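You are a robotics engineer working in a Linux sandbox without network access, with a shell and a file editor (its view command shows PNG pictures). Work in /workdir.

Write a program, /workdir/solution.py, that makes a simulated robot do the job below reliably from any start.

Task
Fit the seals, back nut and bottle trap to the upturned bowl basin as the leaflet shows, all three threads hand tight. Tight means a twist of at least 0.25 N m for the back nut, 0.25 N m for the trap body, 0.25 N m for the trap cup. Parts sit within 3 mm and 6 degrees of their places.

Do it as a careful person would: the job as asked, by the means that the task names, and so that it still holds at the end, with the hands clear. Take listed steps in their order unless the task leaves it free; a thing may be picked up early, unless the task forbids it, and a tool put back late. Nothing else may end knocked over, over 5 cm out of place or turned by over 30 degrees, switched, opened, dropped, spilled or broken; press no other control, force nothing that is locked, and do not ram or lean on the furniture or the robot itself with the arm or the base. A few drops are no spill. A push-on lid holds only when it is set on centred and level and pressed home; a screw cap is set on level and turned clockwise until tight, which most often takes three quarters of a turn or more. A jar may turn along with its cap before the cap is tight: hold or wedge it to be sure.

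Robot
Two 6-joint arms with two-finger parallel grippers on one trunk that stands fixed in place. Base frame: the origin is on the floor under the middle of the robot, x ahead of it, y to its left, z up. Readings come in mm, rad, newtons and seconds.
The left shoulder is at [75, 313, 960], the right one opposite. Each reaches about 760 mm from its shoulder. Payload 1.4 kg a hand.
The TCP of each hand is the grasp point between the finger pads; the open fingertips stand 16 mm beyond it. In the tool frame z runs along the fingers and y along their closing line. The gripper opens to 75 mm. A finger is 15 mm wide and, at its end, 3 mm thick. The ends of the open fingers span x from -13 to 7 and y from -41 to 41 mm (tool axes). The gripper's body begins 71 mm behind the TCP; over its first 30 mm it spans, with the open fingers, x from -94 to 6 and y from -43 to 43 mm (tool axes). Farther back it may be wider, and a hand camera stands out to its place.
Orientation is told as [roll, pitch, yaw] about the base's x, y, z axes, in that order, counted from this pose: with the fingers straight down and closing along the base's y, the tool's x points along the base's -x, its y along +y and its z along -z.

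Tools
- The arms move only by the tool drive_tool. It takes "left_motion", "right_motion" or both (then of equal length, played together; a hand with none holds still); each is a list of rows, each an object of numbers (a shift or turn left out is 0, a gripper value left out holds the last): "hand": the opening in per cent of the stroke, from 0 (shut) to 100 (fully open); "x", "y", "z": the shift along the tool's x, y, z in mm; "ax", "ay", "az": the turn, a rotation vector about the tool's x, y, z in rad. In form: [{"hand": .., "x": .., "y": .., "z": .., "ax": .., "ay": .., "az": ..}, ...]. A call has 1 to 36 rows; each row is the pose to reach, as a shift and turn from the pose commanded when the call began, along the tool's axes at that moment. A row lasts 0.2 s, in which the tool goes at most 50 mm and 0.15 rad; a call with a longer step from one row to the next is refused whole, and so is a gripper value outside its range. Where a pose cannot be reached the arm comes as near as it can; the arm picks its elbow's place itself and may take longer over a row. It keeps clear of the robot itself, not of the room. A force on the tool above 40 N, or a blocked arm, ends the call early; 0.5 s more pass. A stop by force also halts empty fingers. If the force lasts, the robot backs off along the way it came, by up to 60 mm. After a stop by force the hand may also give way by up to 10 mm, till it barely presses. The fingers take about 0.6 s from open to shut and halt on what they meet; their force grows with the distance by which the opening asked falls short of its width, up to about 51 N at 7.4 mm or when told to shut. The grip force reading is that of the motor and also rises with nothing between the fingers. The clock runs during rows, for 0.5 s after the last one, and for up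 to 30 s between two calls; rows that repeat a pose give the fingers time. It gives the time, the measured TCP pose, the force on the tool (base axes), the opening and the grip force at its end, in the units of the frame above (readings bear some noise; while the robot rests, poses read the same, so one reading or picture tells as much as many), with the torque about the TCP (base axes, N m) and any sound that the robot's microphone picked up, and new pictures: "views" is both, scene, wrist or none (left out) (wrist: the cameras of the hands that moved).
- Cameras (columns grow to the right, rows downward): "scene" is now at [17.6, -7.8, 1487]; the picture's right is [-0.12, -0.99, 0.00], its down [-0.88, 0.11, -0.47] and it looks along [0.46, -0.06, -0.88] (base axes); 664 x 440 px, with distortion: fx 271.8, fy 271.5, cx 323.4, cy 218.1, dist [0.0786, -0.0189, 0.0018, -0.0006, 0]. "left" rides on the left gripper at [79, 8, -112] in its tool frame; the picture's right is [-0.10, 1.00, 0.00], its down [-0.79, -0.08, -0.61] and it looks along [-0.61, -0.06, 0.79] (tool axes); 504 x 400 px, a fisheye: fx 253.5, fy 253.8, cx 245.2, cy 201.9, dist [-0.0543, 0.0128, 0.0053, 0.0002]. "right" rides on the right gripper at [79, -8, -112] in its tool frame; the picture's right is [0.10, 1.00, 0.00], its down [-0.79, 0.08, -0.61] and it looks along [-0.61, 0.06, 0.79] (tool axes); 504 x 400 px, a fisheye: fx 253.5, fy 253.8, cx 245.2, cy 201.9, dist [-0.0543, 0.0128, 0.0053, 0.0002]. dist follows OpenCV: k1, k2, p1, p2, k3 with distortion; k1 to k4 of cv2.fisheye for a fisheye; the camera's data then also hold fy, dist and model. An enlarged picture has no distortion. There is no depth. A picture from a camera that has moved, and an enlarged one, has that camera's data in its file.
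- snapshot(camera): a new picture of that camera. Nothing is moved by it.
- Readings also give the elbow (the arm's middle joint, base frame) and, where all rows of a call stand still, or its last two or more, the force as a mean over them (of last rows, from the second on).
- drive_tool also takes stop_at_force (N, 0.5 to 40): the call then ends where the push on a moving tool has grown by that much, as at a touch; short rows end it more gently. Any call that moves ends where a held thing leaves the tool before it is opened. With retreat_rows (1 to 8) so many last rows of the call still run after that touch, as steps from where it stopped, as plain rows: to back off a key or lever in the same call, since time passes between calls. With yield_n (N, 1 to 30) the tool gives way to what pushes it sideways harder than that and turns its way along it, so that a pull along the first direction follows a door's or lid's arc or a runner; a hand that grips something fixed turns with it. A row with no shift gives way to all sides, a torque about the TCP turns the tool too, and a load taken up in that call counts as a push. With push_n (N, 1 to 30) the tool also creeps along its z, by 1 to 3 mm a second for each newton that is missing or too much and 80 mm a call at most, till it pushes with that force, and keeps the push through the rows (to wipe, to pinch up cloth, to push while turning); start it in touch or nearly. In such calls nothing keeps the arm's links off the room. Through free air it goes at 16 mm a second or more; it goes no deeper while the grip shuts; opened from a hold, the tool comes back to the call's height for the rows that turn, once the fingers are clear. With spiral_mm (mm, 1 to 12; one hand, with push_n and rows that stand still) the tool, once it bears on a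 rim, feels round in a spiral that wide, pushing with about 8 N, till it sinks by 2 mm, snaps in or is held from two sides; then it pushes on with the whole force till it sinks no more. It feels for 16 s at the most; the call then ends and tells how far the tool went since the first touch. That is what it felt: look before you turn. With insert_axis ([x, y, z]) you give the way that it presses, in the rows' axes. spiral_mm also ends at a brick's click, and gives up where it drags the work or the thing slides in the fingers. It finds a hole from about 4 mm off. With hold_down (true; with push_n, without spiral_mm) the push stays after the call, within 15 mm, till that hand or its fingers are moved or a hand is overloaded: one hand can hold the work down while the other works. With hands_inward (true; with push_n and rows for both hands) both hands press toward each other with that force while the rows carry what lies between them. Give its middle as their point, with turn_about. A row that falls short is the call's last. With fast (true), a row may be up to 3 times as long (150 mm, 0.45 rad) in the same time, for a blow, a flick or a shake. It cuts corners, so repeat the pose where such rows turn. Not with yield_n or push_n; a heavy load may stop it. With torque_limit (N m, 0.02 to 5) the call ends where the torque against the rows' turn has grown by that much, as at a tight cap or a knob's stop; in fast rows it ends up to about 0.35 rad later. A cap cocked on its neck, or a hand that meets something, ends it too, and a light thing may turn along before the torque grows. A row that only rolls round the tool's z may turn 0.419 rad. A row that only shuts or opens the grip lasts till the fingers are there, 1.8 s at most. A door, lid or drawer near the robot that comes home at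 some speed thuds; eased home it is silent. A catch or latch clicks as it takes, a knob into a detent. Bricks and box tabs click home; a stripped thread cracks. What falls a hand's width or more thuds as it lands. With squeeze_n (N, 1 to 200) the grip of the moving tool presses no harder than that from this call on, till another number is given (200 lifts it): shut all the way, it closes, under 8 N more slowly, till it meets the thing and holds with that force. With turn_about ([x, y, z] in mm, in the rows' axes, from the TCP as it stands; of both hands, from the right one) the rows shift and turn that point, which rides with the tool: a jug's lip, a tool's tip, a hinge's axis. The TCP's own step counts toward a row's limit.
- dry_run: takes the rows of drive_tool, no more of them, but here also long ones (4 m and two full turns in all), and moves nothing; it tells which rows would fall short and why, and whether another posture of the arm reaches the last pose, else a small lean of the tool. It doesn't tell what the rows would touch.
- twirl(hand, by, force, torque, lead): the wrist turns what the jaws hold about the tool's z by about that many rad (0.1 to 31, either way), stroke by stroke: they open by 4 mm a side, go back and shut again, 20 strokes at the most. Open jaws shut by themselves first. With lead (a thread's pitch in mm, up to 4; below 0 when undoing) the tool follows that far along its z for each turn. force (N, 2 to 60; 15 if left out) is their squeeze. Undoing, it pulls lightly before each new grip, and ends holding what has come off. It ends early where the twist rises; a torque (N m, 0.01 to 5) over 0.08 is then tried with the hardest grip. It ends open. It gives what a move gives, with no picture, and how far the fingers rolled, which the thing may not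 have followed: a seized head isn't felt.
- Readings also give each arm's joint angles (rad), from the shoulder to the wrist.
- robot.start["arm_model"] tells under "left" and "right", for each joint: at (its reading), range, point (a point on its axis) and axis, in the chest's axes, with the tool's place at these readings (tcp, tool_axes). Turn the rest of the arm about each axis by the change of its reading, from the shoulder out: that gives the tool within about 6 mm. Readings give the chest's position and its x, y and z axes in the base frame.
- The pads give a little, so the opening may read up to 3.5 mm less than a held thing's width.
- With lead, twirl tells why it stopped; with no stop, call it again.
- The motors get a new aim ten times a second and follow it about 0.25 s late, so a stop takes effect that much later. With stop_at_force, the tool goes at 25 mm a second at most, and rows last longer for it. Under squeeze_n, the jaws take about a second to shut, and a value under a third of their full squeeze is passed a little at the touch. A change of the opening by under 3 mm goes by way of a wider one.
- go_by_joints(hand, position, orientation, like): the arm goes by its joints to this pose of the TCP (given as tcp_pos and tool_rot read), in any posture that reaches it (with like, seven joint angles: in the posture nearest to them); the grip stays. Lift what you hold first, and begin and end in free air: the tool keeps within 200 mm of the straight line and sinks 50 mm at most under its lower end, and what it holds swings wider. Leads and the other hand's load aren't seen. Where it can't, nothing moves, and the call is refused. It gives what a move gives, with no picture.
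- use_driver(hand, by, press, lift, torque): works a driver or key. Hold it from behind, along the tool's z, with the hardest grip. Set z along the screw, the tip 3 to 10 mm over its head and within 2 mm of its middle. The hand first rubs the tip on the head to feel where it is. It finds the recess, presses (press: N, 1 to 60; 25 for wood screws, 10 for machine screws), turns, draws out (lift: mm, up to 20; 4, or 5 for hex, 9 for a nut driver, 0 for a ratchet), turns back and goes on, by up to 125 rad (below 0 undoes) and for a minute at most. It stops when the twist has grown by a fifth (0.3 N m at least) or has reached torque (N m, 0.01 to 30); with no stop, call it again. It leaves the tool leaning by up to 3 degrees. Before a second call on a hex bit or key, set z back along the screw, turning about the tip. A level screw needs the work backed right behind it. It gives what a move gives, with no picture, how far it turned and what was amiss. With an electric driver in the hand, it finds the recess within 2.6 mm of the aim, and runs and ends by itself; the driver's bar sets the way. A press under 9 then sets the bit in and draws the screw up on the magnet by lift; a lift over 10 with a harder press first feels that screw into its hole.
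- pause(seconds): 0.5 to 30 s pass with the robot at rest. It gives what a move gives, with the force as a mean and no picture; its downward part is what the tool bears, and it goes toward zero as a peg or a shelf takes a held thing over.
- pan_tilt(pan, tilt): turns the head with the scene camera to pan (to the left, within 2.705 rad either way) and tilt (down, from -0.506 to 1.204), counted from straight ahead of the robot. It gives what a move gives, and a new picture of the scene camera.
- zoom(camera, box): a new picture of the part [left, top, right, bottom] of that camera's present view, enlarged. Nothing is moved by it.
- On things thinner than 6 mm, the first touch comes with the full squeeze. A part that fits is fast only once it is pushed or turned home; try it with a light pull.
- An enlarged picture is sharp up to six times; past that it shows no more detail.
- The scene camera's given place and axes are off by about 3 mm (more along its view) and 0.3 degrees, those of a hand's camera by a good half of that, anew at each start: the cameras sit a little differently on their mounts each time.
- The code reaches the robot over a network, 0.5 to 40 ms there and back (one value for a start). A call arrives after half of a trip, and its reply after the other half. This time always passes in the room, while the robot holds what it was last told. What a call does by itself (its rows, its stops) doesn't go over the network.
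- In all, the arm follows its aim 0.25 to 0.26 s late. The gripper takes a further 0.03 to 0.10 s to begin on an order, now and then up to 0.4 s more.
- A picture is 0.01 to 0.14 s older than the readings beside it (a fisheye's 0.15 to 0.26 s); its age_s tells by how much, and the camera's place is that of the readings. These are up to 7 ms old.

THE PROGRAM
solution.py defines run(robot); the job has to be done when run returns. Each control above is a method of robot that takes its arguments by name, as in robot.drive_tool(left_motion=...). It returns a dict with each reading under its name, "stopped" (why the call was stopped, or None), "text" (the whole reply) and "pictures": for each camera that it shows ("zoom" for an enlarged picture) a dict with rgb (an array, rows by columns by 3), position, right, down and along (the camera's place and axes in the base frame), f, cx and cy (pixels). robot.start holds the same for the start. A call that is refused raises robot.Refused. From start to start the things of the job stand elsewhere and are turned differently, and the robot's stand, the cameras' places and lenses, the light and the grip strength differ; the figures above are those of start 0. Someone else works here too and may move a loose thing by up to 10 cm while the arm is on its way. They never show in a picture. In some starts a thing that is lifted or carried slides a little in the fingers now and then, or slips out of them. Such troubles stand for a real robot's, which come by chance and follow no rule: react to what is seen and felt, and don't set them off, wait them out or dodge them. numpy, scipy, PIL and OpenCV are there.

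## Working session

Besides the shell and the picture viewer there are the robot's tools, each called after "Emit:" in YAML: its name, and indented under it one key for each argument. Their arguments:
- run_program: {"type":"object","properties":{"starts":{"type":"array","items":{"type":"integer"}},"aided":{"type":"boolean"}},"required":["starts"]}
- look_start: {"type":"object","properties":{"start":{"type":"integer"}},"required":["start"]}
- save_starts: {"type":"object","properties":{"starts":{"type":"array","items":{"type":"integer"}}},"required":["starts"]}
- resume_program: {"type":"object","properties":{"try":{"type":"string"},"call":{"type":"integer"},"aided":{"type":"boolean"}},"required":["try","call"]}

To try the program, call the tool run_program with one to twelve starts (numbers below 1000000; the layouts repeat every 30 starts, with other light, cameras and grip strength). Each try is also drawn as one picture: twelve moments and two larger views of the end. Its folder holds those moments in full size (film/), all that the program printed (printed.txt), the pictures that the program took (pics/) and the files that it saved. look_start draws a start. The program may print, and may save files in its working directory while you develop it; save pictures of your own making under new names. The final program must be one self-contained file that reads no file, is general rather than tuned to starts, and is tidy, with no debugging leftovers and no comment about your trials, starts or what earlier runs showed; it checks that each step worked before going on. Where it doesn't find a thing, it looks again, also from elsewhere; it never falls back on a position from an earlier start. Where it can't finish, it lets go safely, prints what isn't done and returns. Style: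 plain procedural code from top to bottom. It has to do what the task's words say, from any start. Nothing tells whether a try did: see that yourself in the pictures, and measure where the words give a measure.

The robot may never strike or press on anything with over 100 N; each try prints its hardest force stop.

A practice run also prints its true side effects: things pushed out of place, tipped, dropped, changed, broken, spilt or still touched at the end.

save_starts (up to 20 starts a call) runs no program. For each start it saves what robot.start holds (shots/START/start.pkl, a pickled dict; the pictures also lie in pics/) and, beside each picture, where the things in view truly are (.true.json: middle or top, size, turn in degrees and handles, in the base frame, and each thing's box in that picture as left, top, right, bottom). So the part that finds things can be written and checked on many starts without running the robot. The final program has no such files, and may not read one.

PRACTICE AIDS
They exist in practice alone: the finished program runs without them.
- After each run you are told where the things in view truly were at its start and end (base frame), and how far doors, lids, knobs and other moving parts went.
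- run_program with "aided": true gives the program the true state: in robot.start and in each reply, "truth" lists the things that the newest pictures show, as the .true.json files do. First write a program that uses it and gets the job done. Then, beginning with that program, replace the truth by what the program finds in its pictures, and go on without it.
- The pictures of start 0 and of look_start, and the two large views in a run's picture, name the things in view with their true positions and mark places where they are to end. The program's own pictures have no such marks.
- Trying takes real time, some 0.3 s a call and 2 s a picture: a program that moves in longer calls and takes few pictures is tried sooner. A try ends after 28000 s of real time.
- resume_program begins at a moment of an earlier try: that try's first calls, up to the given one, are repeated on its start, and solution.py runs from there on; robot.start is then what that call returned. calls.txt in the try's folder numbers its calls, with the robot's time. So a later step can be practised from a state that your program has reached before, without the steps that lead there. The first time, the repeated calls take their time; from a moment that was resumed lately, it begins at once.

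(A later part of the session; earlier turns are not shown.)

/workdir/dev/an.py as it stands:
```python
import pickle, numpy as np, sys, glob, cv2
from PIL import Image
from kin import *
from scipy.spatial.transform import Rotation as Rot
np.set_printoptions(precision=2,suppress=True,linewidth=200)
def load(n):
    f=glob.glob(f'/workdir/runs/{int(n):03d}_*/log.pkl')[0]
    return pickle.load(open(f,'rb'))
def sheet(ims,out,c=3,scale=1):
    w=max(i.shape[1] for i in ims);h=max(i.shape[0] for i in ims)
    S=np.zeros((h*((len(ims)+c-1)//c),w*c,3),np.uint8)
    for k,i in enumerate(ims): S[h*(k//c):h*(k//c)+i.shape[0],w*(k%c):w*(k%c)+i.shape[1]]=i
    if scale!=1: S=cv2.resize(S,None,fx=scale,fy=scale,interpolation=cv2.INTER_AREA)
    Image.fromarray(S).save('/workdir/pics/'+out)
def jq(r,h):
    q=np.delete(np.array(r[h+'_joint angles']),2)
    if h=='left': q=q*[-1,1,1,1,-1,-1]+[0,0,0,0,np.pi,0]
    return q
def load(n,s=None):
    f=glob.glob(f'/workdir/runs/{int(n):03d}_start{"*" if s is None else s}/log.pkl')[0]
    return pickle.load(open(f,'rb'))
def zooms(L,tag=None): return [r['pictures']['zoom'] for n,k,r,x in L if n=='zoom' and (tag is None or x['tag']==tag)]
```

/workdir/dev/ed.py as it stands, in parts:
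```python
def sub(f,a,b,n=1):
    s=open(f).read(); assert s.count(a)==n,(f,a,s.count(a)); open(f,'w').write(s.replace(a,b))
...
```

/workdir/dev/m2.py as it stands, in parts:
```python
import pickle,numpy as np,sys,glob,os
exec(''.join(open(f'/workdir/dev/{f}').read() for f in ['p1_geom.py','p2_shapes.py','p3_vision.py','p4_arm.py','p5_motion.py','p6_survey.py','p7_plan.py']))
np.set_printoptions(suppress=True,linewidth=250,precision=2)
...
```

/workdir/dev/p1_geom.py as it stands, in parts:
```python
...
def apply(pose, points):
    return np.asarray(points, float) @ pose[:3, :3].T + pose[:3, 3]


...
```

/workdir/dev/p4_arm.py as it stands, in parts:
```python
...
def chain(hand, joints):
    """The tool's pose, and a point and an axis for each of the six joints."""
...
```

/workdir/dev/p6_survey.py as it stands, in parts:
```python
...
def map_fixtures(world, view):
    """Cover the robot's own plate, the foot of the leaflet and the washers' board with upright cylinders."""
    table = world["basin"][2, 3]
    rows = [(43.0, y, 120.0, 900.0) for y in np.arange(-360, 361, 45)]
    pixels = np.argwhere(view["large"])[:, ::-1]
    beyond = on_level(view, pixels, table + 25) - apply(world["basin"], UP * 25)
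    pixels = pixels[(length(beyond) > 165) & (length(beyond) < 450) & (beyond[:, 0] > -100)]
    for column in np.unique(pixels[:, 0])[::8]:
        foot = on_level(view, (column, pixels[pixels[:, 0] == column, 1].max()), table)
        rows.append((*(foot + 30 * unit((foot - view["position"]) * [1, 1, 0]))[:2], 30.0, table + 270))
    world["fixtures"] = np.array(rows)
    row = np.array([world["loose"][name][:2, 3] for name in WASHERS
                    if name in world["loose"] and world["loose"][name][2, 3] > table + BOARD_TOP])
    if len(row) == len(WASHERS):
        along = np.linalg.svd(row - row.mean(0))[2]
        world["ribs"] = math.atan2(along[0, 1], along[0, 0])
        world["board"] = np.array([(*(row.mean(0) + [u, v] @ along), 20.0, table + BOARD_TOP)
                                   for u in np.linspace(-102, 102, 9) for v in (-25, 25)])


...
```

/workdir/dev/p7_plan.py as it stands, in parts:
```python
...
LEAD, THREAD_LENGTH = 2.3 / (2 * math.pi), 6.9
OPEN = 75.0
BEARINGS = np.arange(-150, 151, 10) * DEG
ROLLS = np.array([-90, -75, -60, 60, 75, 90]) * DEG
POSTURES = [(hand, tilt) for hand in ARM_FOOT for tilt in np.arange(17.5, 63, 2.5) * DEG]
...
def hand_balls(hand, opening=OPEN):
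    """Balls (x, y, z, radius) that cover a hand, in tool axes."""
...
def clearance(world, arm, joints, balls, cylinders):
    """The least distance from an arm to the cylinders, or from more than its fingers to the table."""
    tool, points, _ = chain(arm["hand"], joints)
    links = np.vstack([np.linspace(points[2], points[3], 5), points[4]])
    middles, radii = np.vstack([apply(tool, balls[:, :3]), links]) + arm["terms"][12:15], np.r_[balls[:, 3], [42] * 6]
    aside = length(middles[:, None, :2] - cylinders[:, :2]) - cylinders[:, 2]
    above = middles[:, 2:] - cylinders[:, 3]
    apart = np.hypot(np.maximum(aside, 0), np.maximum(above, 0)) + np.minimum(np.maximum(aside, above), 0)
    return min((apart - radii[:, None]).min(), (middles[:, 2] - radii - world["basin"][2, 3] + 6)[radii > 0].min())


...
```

```bash
cd /workdir/dev; grep -A22 "# relay slip" ../runs/032_start299/trace.txt | cut -c1-220; cat /tmp/x.py; python3 /tmp/x.py ../runs/032_start299 left 66 78
```

```text
146s c66 n22 # relay slip washer left [-25.00 -26.35 70.00] [485.00 245.00 718.48]
146s c66 n22   travel left [213.71 257.99 782.46] 9 36.50
166s c68 n23   part slip washer [-5.01 2.04 2.07] [0.10 0.18 0.00] 0.74 T[212.0, 258.0] z15 yaw-46 tilt0
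169s c70 n24   part slip washer [0.19 -0.08 -0.39] [-0.34 -0.00 -0.00] 0.77 T[212.0, 258.0] z15 yaw-46 tilt0
175s c74 n24   grip 55.70 51.20
177s c76 n25   held [0.81 -0.49 1.10] [-3.67 -0.95 -1.66] 0.64 55.70
177s c76 n26   held [0.87 -0.48 1.33] [-5.67 -4.00 -2.58] 0.69 55.70
177s c76 n26   travel left [485.61 250.24 747.87] 10 22.13
193s c79 n26     sink 0.00 20.00 7.05
194s c80 n26     sink 0.00 7.05 5.32
196s c81 n26     sink 1.00 5.32 6.02
199s c84 n26   set down [485.00 245.00 718.48] [488.27 245.05 725.30] T[492.0, 243.0] z0 yaw48 tilt0
199s c84 n26 # slip washer 0.81 left [30.00 -10.00 -30.00]
199s c84 n26   travel left [484.23 245.76 769.84] 11 21.45
212s c87 n27   part slip washer [3.16 -0.13 -0.78] [0.33 -0.17 -0.00] 0.87 T[492.0, 243.0] z0 yaw48 tilt0
214s c89 n28   part slip washer [-0.89 1.09 -0.34] [0.10 0.04 -0.00] 0.91 T[492.0, 243.0] z0 yaw48 tilt0
218s c91 n28   grip 54.60 50.50
220s c93 n29   held [-0.51 -0.00 0.28] [0.06 -0.05 -0.04] 0.93 54.60
220s c93 n29   travel left [515.69 27.45 873.33] 8 27.51
226s c95 n30   stack [1.04 0.78 0.58] [-0.29 0.01 -0.35] 0.79
226s c95 n31   held [-0.10 -0.07 0.22] [0.04 -0.13 -0.02] 0.87 54.60
233s c100 n32   stack [-2.19 -1.61 -0.25] [0.20 0.18 -0.20] 0.80
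233s c100 n33   held [0.09 0.03 -0.14] [-0.05 0.10 0.03] 0.89 54.60
import pickle,numpy as np,sys
np.set_printoptions(suppress=True,linewidth=250,precision=1)
L=pickle.load(open('/workdir/runs/%s/log.pkl'%sys.argv[1],'rb'))
h=sys.argv[2]
for i in range(int(sys.argv[3]),int(sys.argv[4])):
    n,k,r,_=L[i]
    if n in('drive_tool','go_by_joints'):
        m=k.get('right_motion') or k.get('left_motion')
        print(i,n,len(m) if m else '', r['t'], np.degrees(np.delete(r[h+'_joint angles'],2)), r[h+'_tcp_pos'], r[h+'_force'], r['stopped'], [l for l in r['text'].split('\n') if ':' not in l[:22] or 'note' in l])
67 drive_tool 33 166.5 [ 21.1  28.5 130.   44.   92.7  -4.5] [212.7, 253.3, 781.2] [-1.1, -1.0, -0.4] None ["left joints allow a turn about the tool's z of: [1.047, -2.094]"]
69 drive_tool 7 168.8 [ 21.2  32.3 131.2  39.2  92.7  -4.1] [208.5, 254.3, 761.1] [-0.8, -0.8, 1.2] None ["left joints allow a turn about the tool's z of: [1.047, -2.094]"]
71 drive_tool 7 171.0 [ 21.3  35.3 130.6  36.   92.7  -4. ] [213.0, 252.1, 746.2] [-0.6, 0.1, 0.6] None ["left joints allow a turn about the tool's z of: [1.047, -2.094]"]
72 drive_tool 4 172.3 [ 21.2  35.3 131.   36.6  92.9  -4.1] [208.8, 254.4, 747.7] [-0.4, 0.1, 0.9] None ["left joints allow a turn about the tool's z of: [1.047, -2.094]"]
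73 drive_tool 4 173.7 [ 21.1  35.3 131.   35.9  92.7  -4.1] [210.8, 253.5, 746.1] [-1.7, 0.1, 1.0] None ["left joints allow a turn about the tool's z of: [1.047, -2.094]"]
74 drive_tool 4 175.2 [ 21.2  35.3 131.   35.9  92.5  -3.9] [210.7, 252.9, 746.0] [-0.4, 0.6, 1.0] None ["left joints allow a turn about the tool's z of: [1.222, -2.094]"]
75 drive_tool 8 177.3 [ 21.1  28.7 130.6  42.4  92.5  -3.9] [213.2, 252.0, 777.0] [-1.3, -0.4, -1.5] None ["left joints allow a turn about the tool's z of: [1.222, -2.269]"]
77 drive_tool 36 186.7 [-7.2 45.9 58.7 82.3 65.7 60.4] [484.7, 249.4, 934.4] [-8.7, -1.3, -2.0] None ["left joints allow a turn about the tool's z of: [0.524, -0.873]"]
```

```bash
cd /workdir/dev; grep -v "step \|stroke\| turn " ../runs/032_start283/trace.txt | cut -c1-220 | awk '/##|# |STOP|FAR|far|pull|hook|above/'; grep -B14 -A12 "FAILED" ../runs/032_start283/trace.txt | cut -c1-220; for s in 188 287; do grep -B6 -A14 "FAILED" ../runs/032_start$s/trace.txt | cut -c1-200; done
```

```text
39s c21 n4 ## done calibrate right None
64s c29 n7 ## done calibrate left None
64s c29 n7 # thick seal 0.58 left [47.50 20.00 -30.00]
141s c72 n23 ## done fit thick seal T[635.0, 0.0] z74 yaw-147 tilt0
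141s c72 n23 # slip washer 0.61 left [47.50 21.68 -30.00]
210s c111 n36 ## done fit slip washer T[635.0, 0.0] z83 yaw-174 tilt0
210s c111 n36 # pull back nut 0.08 ['left', array([-8.76, 0.99, 7.50]), array([-89.43, 10.09, -0.00])] [-6.43 46.00 -90.00]
231s c117 n38   above [1.07 -1.69 10.87] 31.94
233s c118 n38   hooked [-0.82 -1.78 0.45] T[751.0, 220.0] z0 yaw-75 tilt0
240s c119 n38   pulled [3.93 0.48 3.24] T[671.0, 229.0] z0 yaw-88 tilt0
245s c123 n39 # back nut 0.31 left [45.00 310.15 -30.00]
315s c167 n54 ## done fit back nut T[635.0, 0.0] z94 yaw-60 tilt0
580s c289 n68 ## done tighten back nut T[634.0, 0.0] z87 yaw-69 tilt0
580s c289 n68 # stepped washer 0.85 left [50.00 30.00 -30.00]
771s c432 n125 ## done fit stepped washer T[634.0, 1.0] z107 yaw176 tilt0
771s c432 n125 # trap body 0.93 right [52.50 10.00 30.00]
850s c480 n142 ## done fit trap body T[629.0, -4.0] z113 yaw130 tilt0
1168s c649 n160 ## done tighten trap body T[628.0, -3.0] z106 yaw122 tilt0
1168s c649 n160 # dip tube 0.98 right [57.50 20.00 30.00]
1241s c695 n176 ## FAILED fit dip tube it doesn't sit in the hand as it did
1271s c714 n178 # dip tube 0.85 left [55.00 -40.00 -30.00]
1394s c795 n203 ## done fit dip tube T[634.0, 1.0] z136 yaw-50 tilt0
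1394s c795 n203 # cup seal 0.66 left [52.50 1.68 -30.00]
1460s c829 n216 ## done fit cup seal T[633.0, 0.0] z156 yaw-154 tilt0
1460s c829 n216 # trap cup 0.80 right [57.50 10.00 30.00]
1575s c903 n241 ## done fit trap cup T[633.0, 0.0] z167 yaw38 tilt0
1895s c1075 n259 ## done tighten trap cup T[633.0, 0.0] z160 yaw27 tilt0
1220s c680 n171   miss [-0.87 1.09 -1.37] [0.18 0.46 0.56] 5.00
1227s c686 n172   stack [-0.50 0.66 0.04] [0.07 0.04 0.19] 0.81
1227s c686 n173   held [0.08 -0.04 -0.08] [0.00 0.30 -0.01] 0.93 26.70
1227s c686 n173   miss [-0.30 0.27 -0.08] [0.25 0.04 0.19] 5.00
1227s c686 n173   truth T[633.0, -1.0] z177 yaw-71 tilt0
1231s c688 n173     sink 0.00 173.56 169.62
1233s c689 n173     sink 1.00 169.62 160.58
1235s c690 n173     sink 0.00 160.58 148.82
1237s c691 n173     sink 0.00 148.82 140.93
1239s c692 n173     sink 0.00 140.93 139.81
1240s c693 n173     sink 1.00 139.81 135.38
1241s c695 n174   stack [-0.57 -0.89 0.39] [-0.05 0.07 0.43] 0.74
1241s c695 n175   held [0.00 0.00 0.00] [0.00 0.00 0.00] 0.00 26.70
1241s c695 n176   held [0.00 0.00 0.00] [0.00 0.00 0.00] 0.00 26.70
1241s c695 n176 ## FAILED fit dip tube it doesn't sit in the hand as it did
1243s c697 n176   travel right [449.08 -1.52 800.91] 11 30.55
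1253s c699 n176     sink 0.00 17.08 4.33
1255s c700 n176     sink 0.00 4.33 1.50
1257s c701 n176     sink 1.00 1.50 1.67
1260s c704 n176   set down [450.00 0.00 721.50] [456.15 6.08 724.00] T[457.0, 2.0] z0 yaw-61 tilt0
1262s c706 n176   travel right [230.43 -500.25 1006.00] 3 28.56
1271s c714 n178 survey 0.10 [631.99 1.19 721.25] [('dip tub', array([455.00, 3.00, 721.00]), 0.85), ('cup sea', array([534.00, 222.00, 736.00]), 0.89), ('trap cu', array([697.00, -192.00, 721.00]), 0.57)]
1271s c714 n178 # dip tube 0.85 left [55.00 -40.00 -30.00]
1271s c714 n178   travel left [448.49 9.25 828.16] 1 30.71
1287s c716 n179   part dip tube [2.11 -1.92 0.81] [0.03 0.39 -0.00] 0.81 T[457.0, 2.0] z0 yaw-61 tilt0
1289s c718 n180   part dip tube [-0.51 0.76 0.15] [0.30 0.41 -0.00] 0.87 T[457.0, 2.0] z0 yaw-61 tilt0
1294s c721 n180   grip 27.10 59.90
67s c29 n7   stack [0.35 1.34 1.35] [-0.43 0.05 0.04] 0.87
67s c29 n7   terms left 40 [-0.21 0.13 -0.03 -0.78 -1.53 0.99] [-5.93 -1.21 0.06]
67s c29 n7 ## done calibrate left None
67s c29 n7 # pull thick seal 0.08 ['left', array([-8.40, 1.60, 4.90]), array([-85.66, -27.62, -0.00])] [-10.77 46.00 -75.00]
67s c29 n7   travel left [675.80 164.97 774.43] 5 25.05
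82s c32 n8   part thick seal [10.95 13.41 3.65] [-0.05 -0.06 -0.00] 0.09 T[709.0, 226.0] z0 yaw-73 tilt0
82s c32 n8 ## FAILED fit thick seal it isn't where it lay
86s c35 n8   travel left [230.43 500.25 1006.00] 5 35.45
98s c46 n10 survey 0.10 [586.10 -98.96 727.15] [('thick s', array([711.00, 228.00, 727.00]), 0.88), ('slip wa', array([576.00, 311.00, 742.00]), 0.75), ('back nu', array([439.00, 225.00, 727.00]), 0.9
98s c46 n10 # relay thick seal left [42.50 -20.00 -30.00] [415.00 -105.00 727.15]
98s c46 n10   travel left [705.18 230.01 782.58] 3 27.90
142s c48 n11   part thick seal [-1.22 4.38 -2.60] [0.46 -0.31 -0.00] 0.79 T[709.0, 226.0] z0 yaw-73 tilt0
144s c50 n12   part thick seal [-0.87 -2.83 -0.36] [-0.02 0.09 0.00] 0.87 T[709.0, 226.0] z0 yaw-73 tilt0
150s c53 n12   grip 55.10 53.90
152s c55 n13   held [-0.89 0.15 0.06] [-0.18 -0.11 0.16] 0.91 55.10
152s c55 n13   travel left [409.78 -101.84 762.08] 5 -6.66
160s c57 n13     sink 0.00 16.94 3.57
162s c58 n13     sink 0.00 3.57 0.37
164s c59 n13     sink 1.00 0.37 -0.89
168s c62 n13   set down [415.00 -105.00 727.15] [413.08 -109.54 727.81] T[413.0, -109.0] z0 yaw-84 tilt0
168s c62 n13 # thick seal 0.59 right [30.00 30.00 20.00]
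64s c28 n7   stack [-0.90 -2.34 3.29] [-0.71 -0.24 -0.01] 0.86
64s c28 n7   terms left 0 [0.21 0.10 0.13 1.92 0.46 2.60] [11.67 0.90 -4.59]
64s c28 n7 ## done calibrate left None
64s c28 n7 # pull thick seal 0.08 ['left', array([-8.55, 0.16, 4.90]), array([-89.99, 1.64, -0.00])] [-1.04 46.00 -90.00]
64s c28 n7   travel left [726.88 280.85 768.18] 5 28.88
80s c31 n8   part thick seal [-17.79 -18.48 -26.05] [0.06 0.06 0.00] 0.10 T[741.0, 239.0] z0 yaw72 tilt0
80s c31 n8 ## FAILED fit thick seal it isn't where it lay
84s c34 n8   travel left [230.43 500.25 1006.00] 5 35.37
95s c45 n10 survey 0.10 [539.44 -48.37 721.74] [('thick s', array([747.00, 242.00, 722.00]), 0.87), ('slip wa', array([469.00, 328.00, 737.00]), 0.81), ('back nu', array([595.00, 198.00, 722.00]), 0.9
95s c45 n10 # thick seal 0.19 left [52.50 -10.00 -40.00]
95s c45 n10   travel left [738.92 243.50 775.93] 3 27.90
119s c48 n11   part thick seal [-0.48 0.93 0.32] [0.24 -0.40 0.00] 0.89 T[741.0, 239.0] z0 yaw72 tilt0
122s c50 n12   part thick seal [-0.71 -1.34 -0.07] [0.04 0.07 0.00] 0.88 T[741.0, 239.0] z0 yaw72 tilt0
128s c54 n12   grip 54.80 56.80
130s c56 n13   held [-0.31 0.14 1.34] [0.06 0.16 -0.08] 0.90 54.80
130s c56 n13   travel left [532.38 -42.62 876.48] 8 31.71
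137s c58 n14   stack [2.05 1.33 0.65] [-0.06 0.12 0.37] 0.83
137s c58 n15   held [-0.19 -0.13 0.45] [0.01 -0.00 -0.01] 0.90 54.80
144s c64 n16   stack [-1.37 -2.23 0.59] [-0.14 0.08 0.02] 0.77
144s c64 n17   held [0.04 0.01 -0.09] [-0.00 0.04 -0.00] 0.78 54.80
144s c64 n17   miss [-0.79 -2.21 0.07] [-0.23 -0.34 0.33] 3.34
```

```bash
cd /workdir/dev; cat lib.py; cat > /tmp/z.py <<'E'
import sys; sys.path.insert(0,'/workdir/dev')
exec(open('/workdir/dev/lib.py').read())
import pickle
L=pickle.load(open('/workdir/runs/032_start299/log.pkl','rb'))
for i,(n,k,r,_) in enumerate(L):
    if 'robot\'s body' in r.get('text',''):
        q=np.delete(np.array(r['right_joint angles']),2)
        tool,pts,ax=chain('right',q)
        print(i,np.degrees(q).round(),tool[:3,3].round()); print(pts.round()); b=hand_balls('right'); print(np.c_[apply(tool,b[:13,:3]),b[:13,3]].round()[[0,1,2,3,4,6,10,12]])
E
python3 /tmp/z.py; grep -h "travel" ../runs/032*/trace.txt ../runs/028*/trace.txt | awk '$NF<15' | cut -c1-100; grep -l "robot's body" ../runs/*/trace.txt
```

```text
import os,sys,time,pickle,glob
os.environ["OPENBLAS_NUM_THREADS"]="1"
NOTES=[]; LOG=[]
def note(kind,arm=None,**k): NOTES.append(dict(k,kind=kind))
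def say(*a): print(*a)
def truth(n): return ""
for f in sorted(glob.glob('/workdir/dev/p[0-9]_*.py')): exec(compile(open(f).read(),f,'exec'))
from an import load,zooms,sheet,jq
np.set_printoptions(suppress=True,linewidth=200,formatter={"float":lambda v:"%5.2f"%v})
def draw(pic,group,pose,blockers=(),im=None,s=1,col=None):
    e=contour(pic,group,pose,blockers); u,n=edge_pixels(pic,e,pose)
    if im is None: im=cv2.resize(pic['rgb'],None,fx=s,fy=s,interpolation=cv2.INTER_CUBIC)
    for p,t in zip(u,e[:,10]): cv2.circle(im,tuple(int(round(v)) for v in (p+.5)*s-.5),1,col or ((255,0,255) if t else (0,255,255)),-1)
    return im
cv2.setNumThreads(1)
236 [69.00 51.00 79.00 19.00 76.00 -31.00] [240.00 210.00 784.00]
[[60.00 -300.00 960.00]
 [67.00 -281.00 960.00]
 [143.00 -89.00 1125.00]
 [225.00 120.00 1011.00]
 [239.00 155.00 947.00]
 [239.00 155.00 947.00]]
[[273.00 75.00 840.00 20.00]
 [255.00 105.00 864.00 20.00]
 [237.00 175.00 917.00 36.00]
 [239.00 153.00 950.00 40.00]
 [268.00 237.00 903.00 17.00]
 [186.00 219.00 896.00 17.00]
 [283.00 178.00 864.00 17.00]
 [201.00 161.00 857.00 17.00]]
265 [70.00 50.00 82.00 15.00 81.00 -21.00] [237.00 210.00 784.00]
[[60.00 -300.00 960.00]
 [67.00 -281.00 960.00]
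 [137.00 -91.00 1129.00]
 [214.00 116.00 1009.00]
 [228.00 154.00 947.00]
 [228.00 154.00 947.00]]
[[248.00 71.00 838.00 20.00]
 [236.00 103.00 863.00 20.00]
 [229.00 174.00 917.00 36.00]
 [228.00 152.00 950.00 40.00]
 [270.00 230.00 903.00 17.00]
 [186.00 227.00 897.00 17.00]
 [275.00 171.00 863.00 17.00]
 [192.00 167.00 857.00 17.00]]
298 [66.00 53.00 76.00 24.00 63.00 -52.00] [243.00 214.00 789.00]
[[60.00 -300.00 960.00]
 [68.00 -282.00 960.00]
 [155.00 -90.00 1120.00]
 [249.00 118.00 1013.00]
 [263.00 149.00 947.00]
 [263.00 149.00 947.00]]
[[322.00 95.00 835.00 20.00]
 [295.00 115.00 861.00 20.00]
 [254.00 169.00 918.00 36.00]
 [264.00 147.00 950.00 40.00]
 [261.00 239.00 909.00 17.00]
 [190.00 195.00 900.00 17.00]
 [296.00 193.00 866.00 17.00]
 [225.00 149.00 857.00 17.00]]
329 [70.00 51.00 82.00 14.00 81.00 -21.00] [238.00 213.00 781.00]
[[60.00 -300.00 960.00]
 [67.00 -281.00 960.00]
 [138.00 -90.00 1127.00]
 [215.00 117.00 1005.00]
 [229.00 155.00 943.00]
 [229.00 155.00 943.00]]
[[249.00 73.00 834.00 20.00]
 [236.00 105.00 859.00 20.00]
 [230.00 176.00 913.00 36.00]
 [229.00 153.00 946.00 40.00]
 [271.00 232.00 900.00 17.00]
 [187.00 228.00 894.00 17.00]
 [276.00 172.00 859.00 17.00]
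 [192.00 169.00 853.00 17.00]]
358 [66.00 53.00 76.00 24.00 63.00 -52.00] [242.00 215.00 791.00]
[[60.00 -300.00 960.00]
 [68.00 -282.00 960.00]
 [154.00 -90.00 1120.00]
 [248.00 119.00 1015.00]
 [261.00 150.00 949.00]
 [261.00 150.00 949.00]]
[[321.00 97.00 837.00 20.00]
 [294.00 116.00 863.00 20.00]
 [252.00 170.00 920.00 36.00]
 [262.00 148.00 952.00 40.00]
 [259.00 240.00 912.00 17.00]
 [189.00 195.00 902.00 17.00]
 [294.00 194.00 868.00 17.00]
 [224.00 150.00 859.00 17.00]]
152s c55 n13   travel left [409.78 -101.84 762.08] 5 -6.66
1176s c561 n132   travel right [578.94 -101.55 960.12] 9 6.00
967s c480 n120   travel right [525.61 -103.34 947.76] 9 6.00
865s c397 n104   travel right [531.54 -152.40 983.06] 7 4.02
992s c461 n128   travel right [531.59 -152.77 988.28] 8 2.61
1030s c484 n134   travel right [528.13 -154.71 986.92] 8 6.00
261s c134 n36   travel left [530.27 -89.32 876.98] 7 11.41
970s c457 n131   travel right [530.71 -105.84 949.84] 8 4.53
963s c437 n120   travel right [534.09 -51.44 954.25] 8 3.91
955s c470 n117   travel right [459.44 141.35 789.75] 8 13.84
991s c486 n120   travel right [537.12 -49.36 957.96] 9 5.53
1002s c486 n126   travel right [533.72 -54.76 957.92] 9 4.80
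1229s c656 n165   travel right [581.69 -2.10 992.30] 10 5.30
938s c436 n137   travel right [532.50 -104.67 952.16] 8 4.14
100s c46 n12   travel left [373.98 -173.89 753.82] 6 -4.64
414s c208 n58   travel left [527.42 -96.89 875.13] 7 14.61
434s c215 n62   travel left [373.66 -173.74 757.21] 6 -6.21
1267s c642 n173   travel right [526.92 -102.03 949.43] 9 12.86
1150s c567 n149   travel right [580.99 -153.73 993.59] 9 1.00
983s c499 n126   travel right [536.70 -49.85 957.02] 9 5.14
1000s c454 n132   travel right [530.54 -200.51 989.35] 10 9.86
898s c417 n118   travel right [402.92 173.57 788.08] 7 12.27
921s c428 n121   travel right [527.50 -53.78 955.40] 8 5.69
218s c123 n34   travel left [698.40 139.12 779.56] 3 5.01
1096s c505 n157   travel right [520.87 24.41 988.89] 10 4.72
../runs/032_start299/trace.txt
```

```bash
cd /workdir/dev; sed -n '/# stepped washer/,/done fit stepped/p' ../runs/032_start283/trace.txt | grep -v " stack \| held " | cut -c1-200
```

```text
580s c289 n68 # stepped washer 0.85 left [50.00 30.00 -30.00]
580s c289 n68   travel left [570.04 281.37 793.05] 6 39.83
597s c291 n69   part stepped washer [-0.72 0.65 -0.41] [0.26 0.19 0.00] 0.88 T[576.0, 283.0] z15 yaw-123 tilt0
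599s c293 n70   part stepped washer [-0.08 1.02 0.66] [-0.04 -0.11 0.00] 0.88 T[576.0, 283.0] z15 yaw-123 tilt0
604s c296 n70   grip 39.40 60.10
606s c298 n71   travel left [627.66 5.38 876.91] 7 38.67
624s c308 n75   miss [-0.14 -0.70 -0.56] [-0.49 -0.02 -0.21] 5.00
630s c314 n77   miss [-0.21 -0.43 -0.47] [-0.36 -0.08 -0.03] 5.00
630s c314 n77   truth T[632.0, 2.0] z119 yaw177 tilt1
634s c316 n77     sink 0.00 113.33 114.81
636s c317 n77     sink 1.00 114.81 111.80
637s c318 n77     sink 0.00 111.80 113.75
639s c319 n77     sink 1.00 113.75 112.14
640s c320 n77     sink 2.00 112.14 111.82
641s c321 n77     sink 3.00 111.82 111.59
642s c323 n79   put [-0.26 1.16 112.97] 0.21 110.05 T[633.0, 2.0] z113 yaw177 tilt1
645s c325 n81   miss [-0.91 0.83 0.03] [0.16 -0.35 -0.37] 2.62
655s c334 n83   miss [-0.08 -0.87 0.43] [-0.16 -0.70 -0.46] 2.50
665s c343 n85   miss [-1.03 -0.30 0.05] [-0.01 -0.57 -0.42] 3.56
675s c352 n87   miss [-0.12 0.57 0.06] [0.24 -0.75 -0.17] 4.25
675s c352 n87   truth T[632.0, 1.0] z118 yaw177 tilt1
679s c354 n87     sink 0.00 111.57 113.04
680s c355 n87     sink 1.00 113.04 111.29
682s c356 n87     sink 0.00 111.29 111.92
683s c357 n87     sink 1.00 111.92 111.92
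684s c358 n87     sink 2.00 111.92 110.97
685s c360 n89   put [-1.05 0.03 113.22] 0.74 110.06 T[632.0, 1.0] z113 yaw177 tilt1
688s c362 n91   miss [-0.67 -2.42 1.92] [-0.54 -0.49 -0.39] 2.50
692s c366 n93   miss [0.36 -0.38 1.21] [-0.09 -0.59 0.18] 2.50
694s c368 n95   miss [-0.12 -0.08 0.63] [-0.04 -0.44 0.18] 2.50
694s c368 n95   truth T[633.0, 2.0] z116 yaw176 tilt0
697s c371 n97   put [-1.38 0.66 113.08] 0.33 110.27 T[633.0, 2.0] z113 yaw176 tilt0
700s c373 n99   miss [-0.58 -2.92 0.80] [-0.51 -0.08 -0.49] 2.50
702s c375 n101   miss [-0.98 0.34 0.03] [0.16 -0.04 0.21] 2.86
712s c384 n103   miss [-1.09 0.59 0.04] [0.13 -0.13 0.22] 3.48
718s c390 n105   miss [-0.71 0.52 0.04] [0.04 -0.29 0.24] 3.47
722s c393 n107   miss [0.26 0.08 0.05] [-0.11 -0.51 0.18] 2.50
722s c393 n107   truth T[633.0, 1.0] z116 yaw176 tilt0
725s c396 n109   put [-1.75 0.10 113.32] 0.69 110.07 T[632.0, 1.0] z113 yaw176 tilt0
728s c398 n111   miss [-2.20 -0.29 0.67] [-0.29 -0.26 -0.16] 2.50
734s c403 n113   miss [-0.66 0.15 0.93] [-0.29 -0.65 0.12] 2.50
739s c408 n115   miss [-0.58 0.23 1.11] [-0.33 -0.75 0.14] 2.50
739s c408 n115   truth T[632.0, 2.0] z115 yaw176 tilt0
743s c410 n115     sink 0.00 111.88 113.52
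745s c411 n115     sink 1.00 113.52 111.39
746s c412 n115     sink 0.00 111.39 110.96
747s c414 n117   put [0.63 0.49 112.39] 0.40 110.13 T[633.0, 1.0] z112 yaw176 tilt0
750s c416 n119   miss [-0.51 -2.03 0.09] [-0.34 0.11 -0.34] 2.50
758s c423 n121   miss [-0.39 -0.03 0.05] [0.12 0.14 0.08] 3.81
758s c423 n121   truth T[634.0, 1.0] z117 yaw176 tilt1
762s c425 n121     sink 0.00 111.92 113.61
764s c426 n121     sink 1.00 113.61 109.31
764s c428 n123   put [0.98 0.63 110.31] 0.17 110.12 T[633.0, 1.0] z110 yaw176 tilt1
768s c430 n123   travel left [627.89 5.07 877.05] 3 39.57
771s c432 n125   fitted stepped washer [0.61 0.05 106.93] -0.37 0.95 T[634.0, 1.0] z107 yaw176 tilt0
771s c432 n125 ## done fit stepped washer T[634.0, 1.0] z107 yaw176 tilt0
```

```bash
cd /workdir/dev; cat vn.py; rm -f ../pics/a.png; python3 vn.py 032 299 23 24 25r 66r; python3 sm.py 028,032 stepped
```

```text
# vn.py run start out idx... : show notes (with overlay)
from lib import *
def notes(r,s,lag=False): return [n for n in pickle.load(open(f'/workdir/runs/{int(r):03d}_start{s}/notes.pkl','rb')) if (n['kind']=='lag')==lag]
def render(n,over=True):
    pic=n['pic']; im=pic['rgb'].copy()
    if over and 'seen' in n:
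        B=[({'tint':'plain','opening':n['opening']},n['tool'])] if 'tool' in n else []
        G=stack_group({'fitted':n['fitted']}) if n['kind']=='stack' else [(SHAPES[n['name']],frame())]
        im=draw(pic,G,n['seen'],B)
        if n['kind']=='fitted': im=draw(pic,stack_group({'fitted':n['fitted']}),n['stack'],B+[(G[0][0],n['seen'])],im,col=(0,255,0))
    cv2.putText(im,f"{n.get('i')} {n['kind']} {n.get('name',n.get('tag',''))} {n.get('q',0):.2f}",(4,16),0,.55,(255,255,0),2)
    return im
if __name__=='__main__':
    N=notes(sys.argv[1],sys.argv[2])
    for i,n in enumerate(N): n['i']=i
    if len(sys.argv)==3: print(' '.join(f"{i}{n['kind'][:2]}:{n.get('name',n.get('tag',''))[:7]}" for i,n in enumerate(N))); sys.exit()
    ids=sys.argv[3:]
    ims=[render(N[int(a.rstrip('r'))],not a.endswith('r')) for a in ids]
    sheet(ims,'a.png',3 if len(ims)<=9 else 4,1 if len(ims)<=6 else .8 if len(ims)<=9 else .7)
028:214 55s c20 n3   FAR [-3.33 4.82 -16.74] [0.04 3.10 -3.67 3.32 -0.22 0.04]
028:214 80s c32 n7   FAR [1.34 6.56 -24.00] [0.58 3.01 -1.72 1.34 0.28 0.35]
028:214 86s c36 n9   far [-4.94 4.13 -11.69]
028:214 97s c45 n12 ## FAILED fit thick seal it has swung too far in the fingers
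028:214 105s c47 n12   FAR [12.88 -13.71 -41.84] [1.42 5.39 -0.72 -7.88 3.30 -1.06]
028:214 297s c141 n39   FAR [-0.72 3.18 -24.67] [0.11 2.55 -0.54 0.33 -0.34 -0.23]
028:214 368s c186 n53 STOP stopped in row 8 (left hand): the held thing left the tool; the commanded pose is now the measured one []
028:214 414s c207 n57   far [3.49 -1.05 8.45]
028:214 429s c211 n62   FAR [-4.91 9.26 -25.04] [0.25 3.52 -3.16 3.65 -0.45 -0.05]
028:214 432s c213 n62   FAR [-7.92 8.86 -19.10] [0.15 -0.64 4.09 -0.02 -0.09 -0.14]
028:214 439s c216 n62   FAR [-11.90 4.36 -45.14] [0.49 3.97 0.30 -0.50 4.87 -0.02]
028:214 463s c228 n62   far [-7.90 -6.18 -0.57]
028:214 775s c361 n90   FAR [-3.28 0.41 -21.36] [-0.18 1.35 1.36 -1.01 -0.12 -0.10]
028:219 225s c110 n36 STOP stopped in row 12 (left hand): the held thing left the tool; the commanded pose is now the measured one []
028:220 186s c83 n23   FAR [-13.79 -4.27 9.52] [-0.04 0.27 -3.05 5.21 -0.11 0.02]
028:220 189s c85 n23   FAR [-22.76 -6.45 -12.89] [0.00 1.99 -1.62 6.24 -0.17 0.00]
028:220 243s c105 n27   FAR [-11.63 -2.73 14.18] [-0.03 1.38 -6.33 6.55 -0.36 0.02]
028:220 246s c107 n27   FAR [-12.74 -3.48 11.22] [0.00 0.80 -4.51 5.76 -0.13 0.03]
028:220 302s c126 n31   FAR [-22.11 -6.48 -11.66] [-0.03 1.96 -1.80 6.21 -0.17 0.07]
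028:220 304s c128 n31   FAR [-15.40 -4.71 13.58] [0.00 0.07 -3.63 6.02 0.00 0.00]
028:220 359s c147 n35   FAR [-16.92 -5.21 -5.91] [-0.07 2.38 -3.81 6.10 -0.19 0.10]
028:220 362s c149 n35   FAR [-17.03 -4.67 1.30] [0.00 1.58 -3.86 6.26 -0.19 -0.10]
028:220 417s c169 n39   FAR [-22.09 -6.67 -4.16] [-0.03 1.67 -2.96 6.97 -0.16 -0.14]
028:220 420s c171 n39   FAR [-15.47 -4.75 -5.74] [0.00 0.70 -0.39 3.92 0.00 0.00]
028:239 47s c14 n1   far [7.37 2.25 4.98]
028:239 1084s c495 n154   far [3.44 2.17 14.17]
032:220 872s c398 n104   far [4.26 -0.97 10.95]
032:220 995s c462 n128 STOP stopped in row 10 (right hand): the held thing left the tool; the commanded pose is now the measured one []
032:220 1044s c487 n136   FAR [-8.65 -5.31 -20.74] [-0.33 1.20 0.86 1.75 -0.07 -0.12]
032:220 1046s c489 n136   FAR [-8.99 -4.56 -20.85] [-0.22 1.20 0.86 1.78 -0.00 -0.07]
032:220 1116s c521 n143   FAR [-0.27 0.20 -20.09] [0.11 1.72 1.24 -1.12 0.30 0.19]
032:220 1119s c523 n143   FAR [-0.30 -0.66 -18.72] [0.00 1.61 1.12 -0.95 0.21 0.08]
032:220 1192s c557 n152   FAR [-1.79 -0.72 -16.76] [-0.01 1.74 0.34 0.18 0.04 0.01]
032:220 1195s c559 n152   FAR [-2.03 -0.50 -16.40] [0.00 1.57 0.57 0.01 -0.00 0.14]
032:220 1276s c598 n160   FAR [-0.75 0.35 -24.97] [0.04 1.99 1.81 -1.72 -0.15 -0.31]
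032:220 1279s c600 n160   FAR [-3.41 -2.23 -24.55] [-0.11 1.99 1.36 -0.41 0.00 -0.20]
032:287 627s c279 n78   far [3.04 -4.16 7.60]
032:299 560s c236 n66 STOP None ["right hand out of reach, approached as far as the arm can: row 1 (row 1: the arm would meet the robot's body; short by 9.0 mm and 0.017 rad)"]
032:299 622s c265 n72 STOP None ["right hand out of reach, approached as far as the arm can: row 3 (row 3: the arm would meet the robot's body; short by 6.0 mm and 0.017 rad)"]
032:299 685s c298 n78 STOP None ["right hand out of reach, approached as far as the arm can: row 3 (row 3: the arm would meet the robot's body; short by 5.0 mm and 0.017 rad)"]
032:299 748s c329 n84 STOP None ["right hand out of reach, approached as far as the arm can: row 4 (row 4: the arm would meet the robot's body; short by 4.0 mm and 0.0 rad)"]
032:299 808s c358 n90 STOP None ["right hand out of reach, approached as far as the arm can: row 2 (row 2: the arm would meet the robot's body; short by 3.0 mm and 0.0 rad)"]
stepped washer
   028:213 r 40 0:109 0:109 1:108 (0.5,0.4,109,1°)
   028:214 l 42 0:115 1:112 (-2.4,0.7,113,0°) (-1.3,0.1,113,0°) 0:118 1:112 (-4.3,-0.1,114,1°) 0:115 1:111 (-0.4,0.6,111,1°)
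   028:216 r 30 0:113 1:108 (0.2,0.2,109,0°)
   028:217 l 37 0:111 1:109 0:111 1:110 2:110 3:108 (0.1,0.6,109,1°)
   028:219 r 30 0:107 (1.2,0.2,108,0°)
   028:221 r 30 0:108 (1.1,0.4,109,0°)
   028:222 l 42 0:113 1:110 0:110 1:110 2:109 (0.9,0.6,109,1°)
   028:225 l 35 0:111 1:110 2:106 (0.4,0.2,108,0°)
   028:235 r 30 0:109 0:108 (0.5,-0.1,108,1°)
   028:239 l 25 0:109 0:110 1:108 (0.1,0.9,110,0°)
   032:188 l 52 0:113 1:113 2:113 3:109 (0.0,0.8,110,0°)
   032:214 r 47 0:109 0:109 1:106 (1.3,0.1,107,1°)
   032:220 r 30 0:112 1:109 (0.1,0.3,110,1°)
   032:226 l 42 0:115 1:112 0:112 1:110 0:112 1:111 2:111 3:107 (0.7,0.7,109,1°)
   032:275 l 45 0:115 1:110 0:111 1:111 2:110 (0.5,0.9,111,0°)
   032:283 l 50 0:115 1:112 0:114 1:112 2:112 3:112 (-0.3,1.2,113,0°) 0:113 1:111 0:112 1:112 2:111 (-1.1,0.0,113,1°) (-1.4,0.7,113,0°) (-1.8,0.1,113,1°) 0:114 1:111 0:111 (0.6,0.5,112,0°) 0:114 1:109 (1.0,0.6,110,0°
   032:287 l 35 0:111 0:113 1:111 (0.4,-0.3,111,1°)
   032:288 l 32 0:113 1:111 0:111 1:111 2:111 3:110 (0.2,0.0,112,1°)
   032:290 l 37 0:113 1:109 (0.1,0.4,110,1°)
   032:292 l 37 0:111 1:111 2:110 3:108 (0.5,0.1,109,1°)
   032:298 l 40 0:111 0:112 1:111 0:110 (1.3,1.0,110,1°)
```

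View /workdir/pics/a.png

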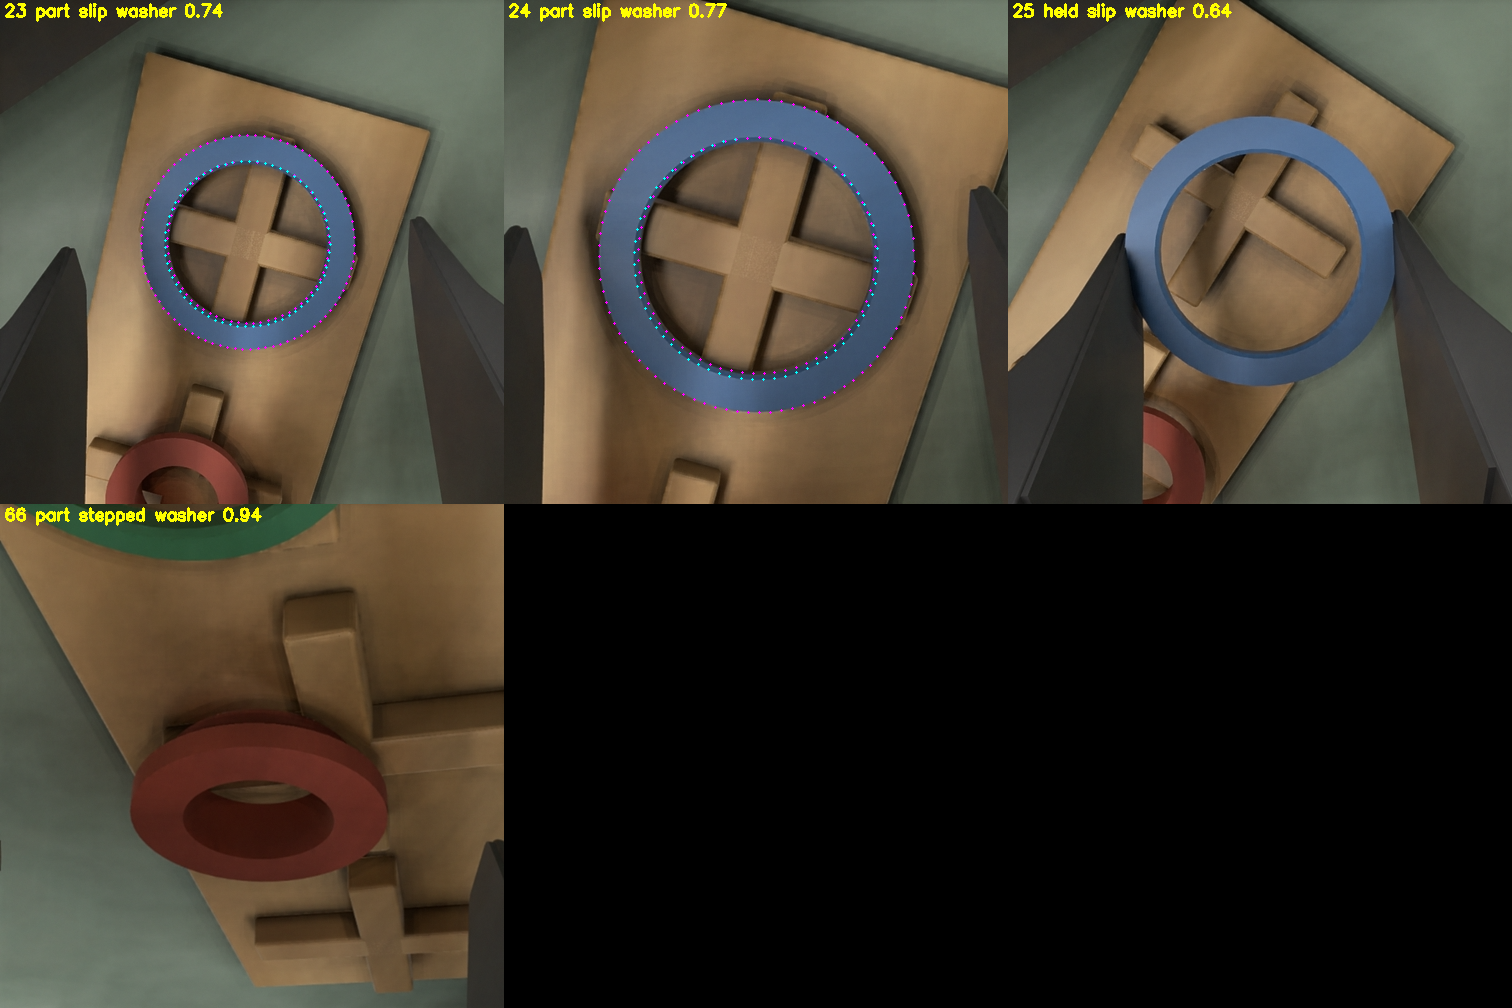

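```bash
cd /workdir/dev; mkdir -p bak21; cp p[0-9]_*.py bak21/; cat k3.py ed.py; cat > /tmp/e.py <<'E'
import sys; sys.path.insert(0,'/workdir/dev')
from ed import *
sub('p6_survey.py','''    """Cover the robot's own plate, the foot of the leaflet and the washers' board with upright cylinders."""
    table = world["basin"][2, 3]
    rows = [(43.0, y, 120.0, 900.0) for y in np.arange(-360, 361, 45)]
''','''    """Cover the foot of the leaflet and the washers' board with upright cylinders."""
    table, rows = world["basin"][2, 3], []
''')
sub('p6_survey.py','world["fixtures"] = np.array(rows)','world["fixtures"] = np.reshape(rows, (-1, 4))')
sub('p7_plan.py','''OPEN = 75.0
''','''OPEN = 75.0
ROBOT_PLATE = np.array([(43.0, y, 120.0, 900.0) for y in np.arange(-360, 361, 45)])
''')
sub('p7_plan.py','''    """The least distance from an arm to the cylinders, or from more than its fingers to the table."""
    tool, points, _ = chain(arm["hand"], joints)
''','''    """The least distance from an arm to the cylinders or its own plate, or from more than its fingers to the table."""
    tool, points, _ = chain(arm["hand"], joints)
    cylinders = np.vstack([cylinders, ROBOT_PLATE + np.insert(arm["terms"][12:15], 2, 0)])
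''')
E
python3 /tmp/e.py
```

```text
from lib import *
import json
def truth(s):
    d={}
    for c in ['scene','left','right']:
        for t in json.load(open(f'../shots/{s}/pics/000_{c}.true.json'))['things']: d[t['name']]=t
    return d
B={1:(535,-150),2:(535,-200),9:(535,-200),13:(635,0),19:(535,-150),27:(535,-50)}
TERMS=pickle.load(open('/workdir/dev/terms.pkl','rb'))
def tworld(s):
    T=truth(s); b=T['bowl basin']['centre'][:2] if 'bowl basin' in T else B[s]
    world={'basin':frame([*b,725]),'fitted':{},'loose':{},'fixtures':np.array([(43.0, y, 120.0, 900.0) for y in np.arange(-360, 361, 45)]),'view':None}
    for n in ORDER: world['loose'][n]=frame([*T[n]['centre'][:2],T[n]['foot_top_z'][0]],turn(z=T[n]['yaw']*DEG))
    world['ribs']=T['slip washer']['yaw']*DEG; al=turn(z=world['ribs'])[:2,:2].T
    world['board']=np.array([(*(world['loose']['stepped washer'][:2,3]+[u,v]@al),20.,734) for u in np.linspace(-102,102,9) for v in (-25,25)])
    world['arms']={h:{'hand':h,'terms':TERMS.get((s,h),np.zeros(15))} for h in ARM_FOOT}
    return world
import lib; lib.bare_share=lambda v,p,r: float(p[0]>350)
if __name__=='__main__':
  for s in map(int,sys.argv[1:]):
    w=tworld(s); o=f'{s:2d} b{views_of_stack(w,"left")[1]},{views_of_stack(w,"right")[1]} {int(w["basin"][0,3])},{int(w["basin"][1,3]):4d}'; t=time.time(); busy=None
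    for n in ORDER:
        if n in RINGS and max(ways_to_take(w,n,TABLE_POSTURES).values())[0]<0.05:
            q=plan_pull(w,n); o+=' PULL%.2f'%q[0]; w['loose'][n]=frame(.7*q[3])@w['loose'][n]
        F=ways_to_fit(w,n); p=plan_move(w,n,F,busy); o+=' |'
        if p[0]<min(0.2,*[max(x.values())[0]-.08 for x in (F,ways_to_take(w,n,TABLE_POSTURES))]):
            try:
                r=plan_relay(w,n,F); o+=f'R{r[0][0]}{r[1]/DEG:.0f}:{ways_to_take(w,n,[r[:2]])[r[:2]][0]:.1f}>'; w['loose'][n]=frame(r[3],turn(z=r[4]+30*DEG)); p=plan_move(w,n,F,r[0])
            except RuntimeError: o+='FAIL'
        o+=f'{(p[1] or "-")[0]}{p[2]/DEG:.0f} {p[0]:.1f}'; busy=p[1]
        del w['loose'][n]; w['fitted'][n]=frame(UP*FITS[n][1])
        if n in THREADED:
            p=plan_strokes(w,n,busy); o+=f' [{p[0][0]}{p[1]/DEG:.0f},{(p[2]-p[3])/DEG:.0f}]'; busy=p[0]; w['fitted'][n][2,3]-=6.9
    print(o,round(time.time()-t),flush=True)
def sub(f,a,b,n=1):
    s=open(f).read(); assert s.count(a)==n,(f,a,s.count(a)); open(f,'w').write(s.replace(a,b))
def between(f,a,b,new):
    s=open(f).read(); i=s.index(a); j=s.index(b,i); open(f,'w').write(s[:i]+new+s[j:])
```

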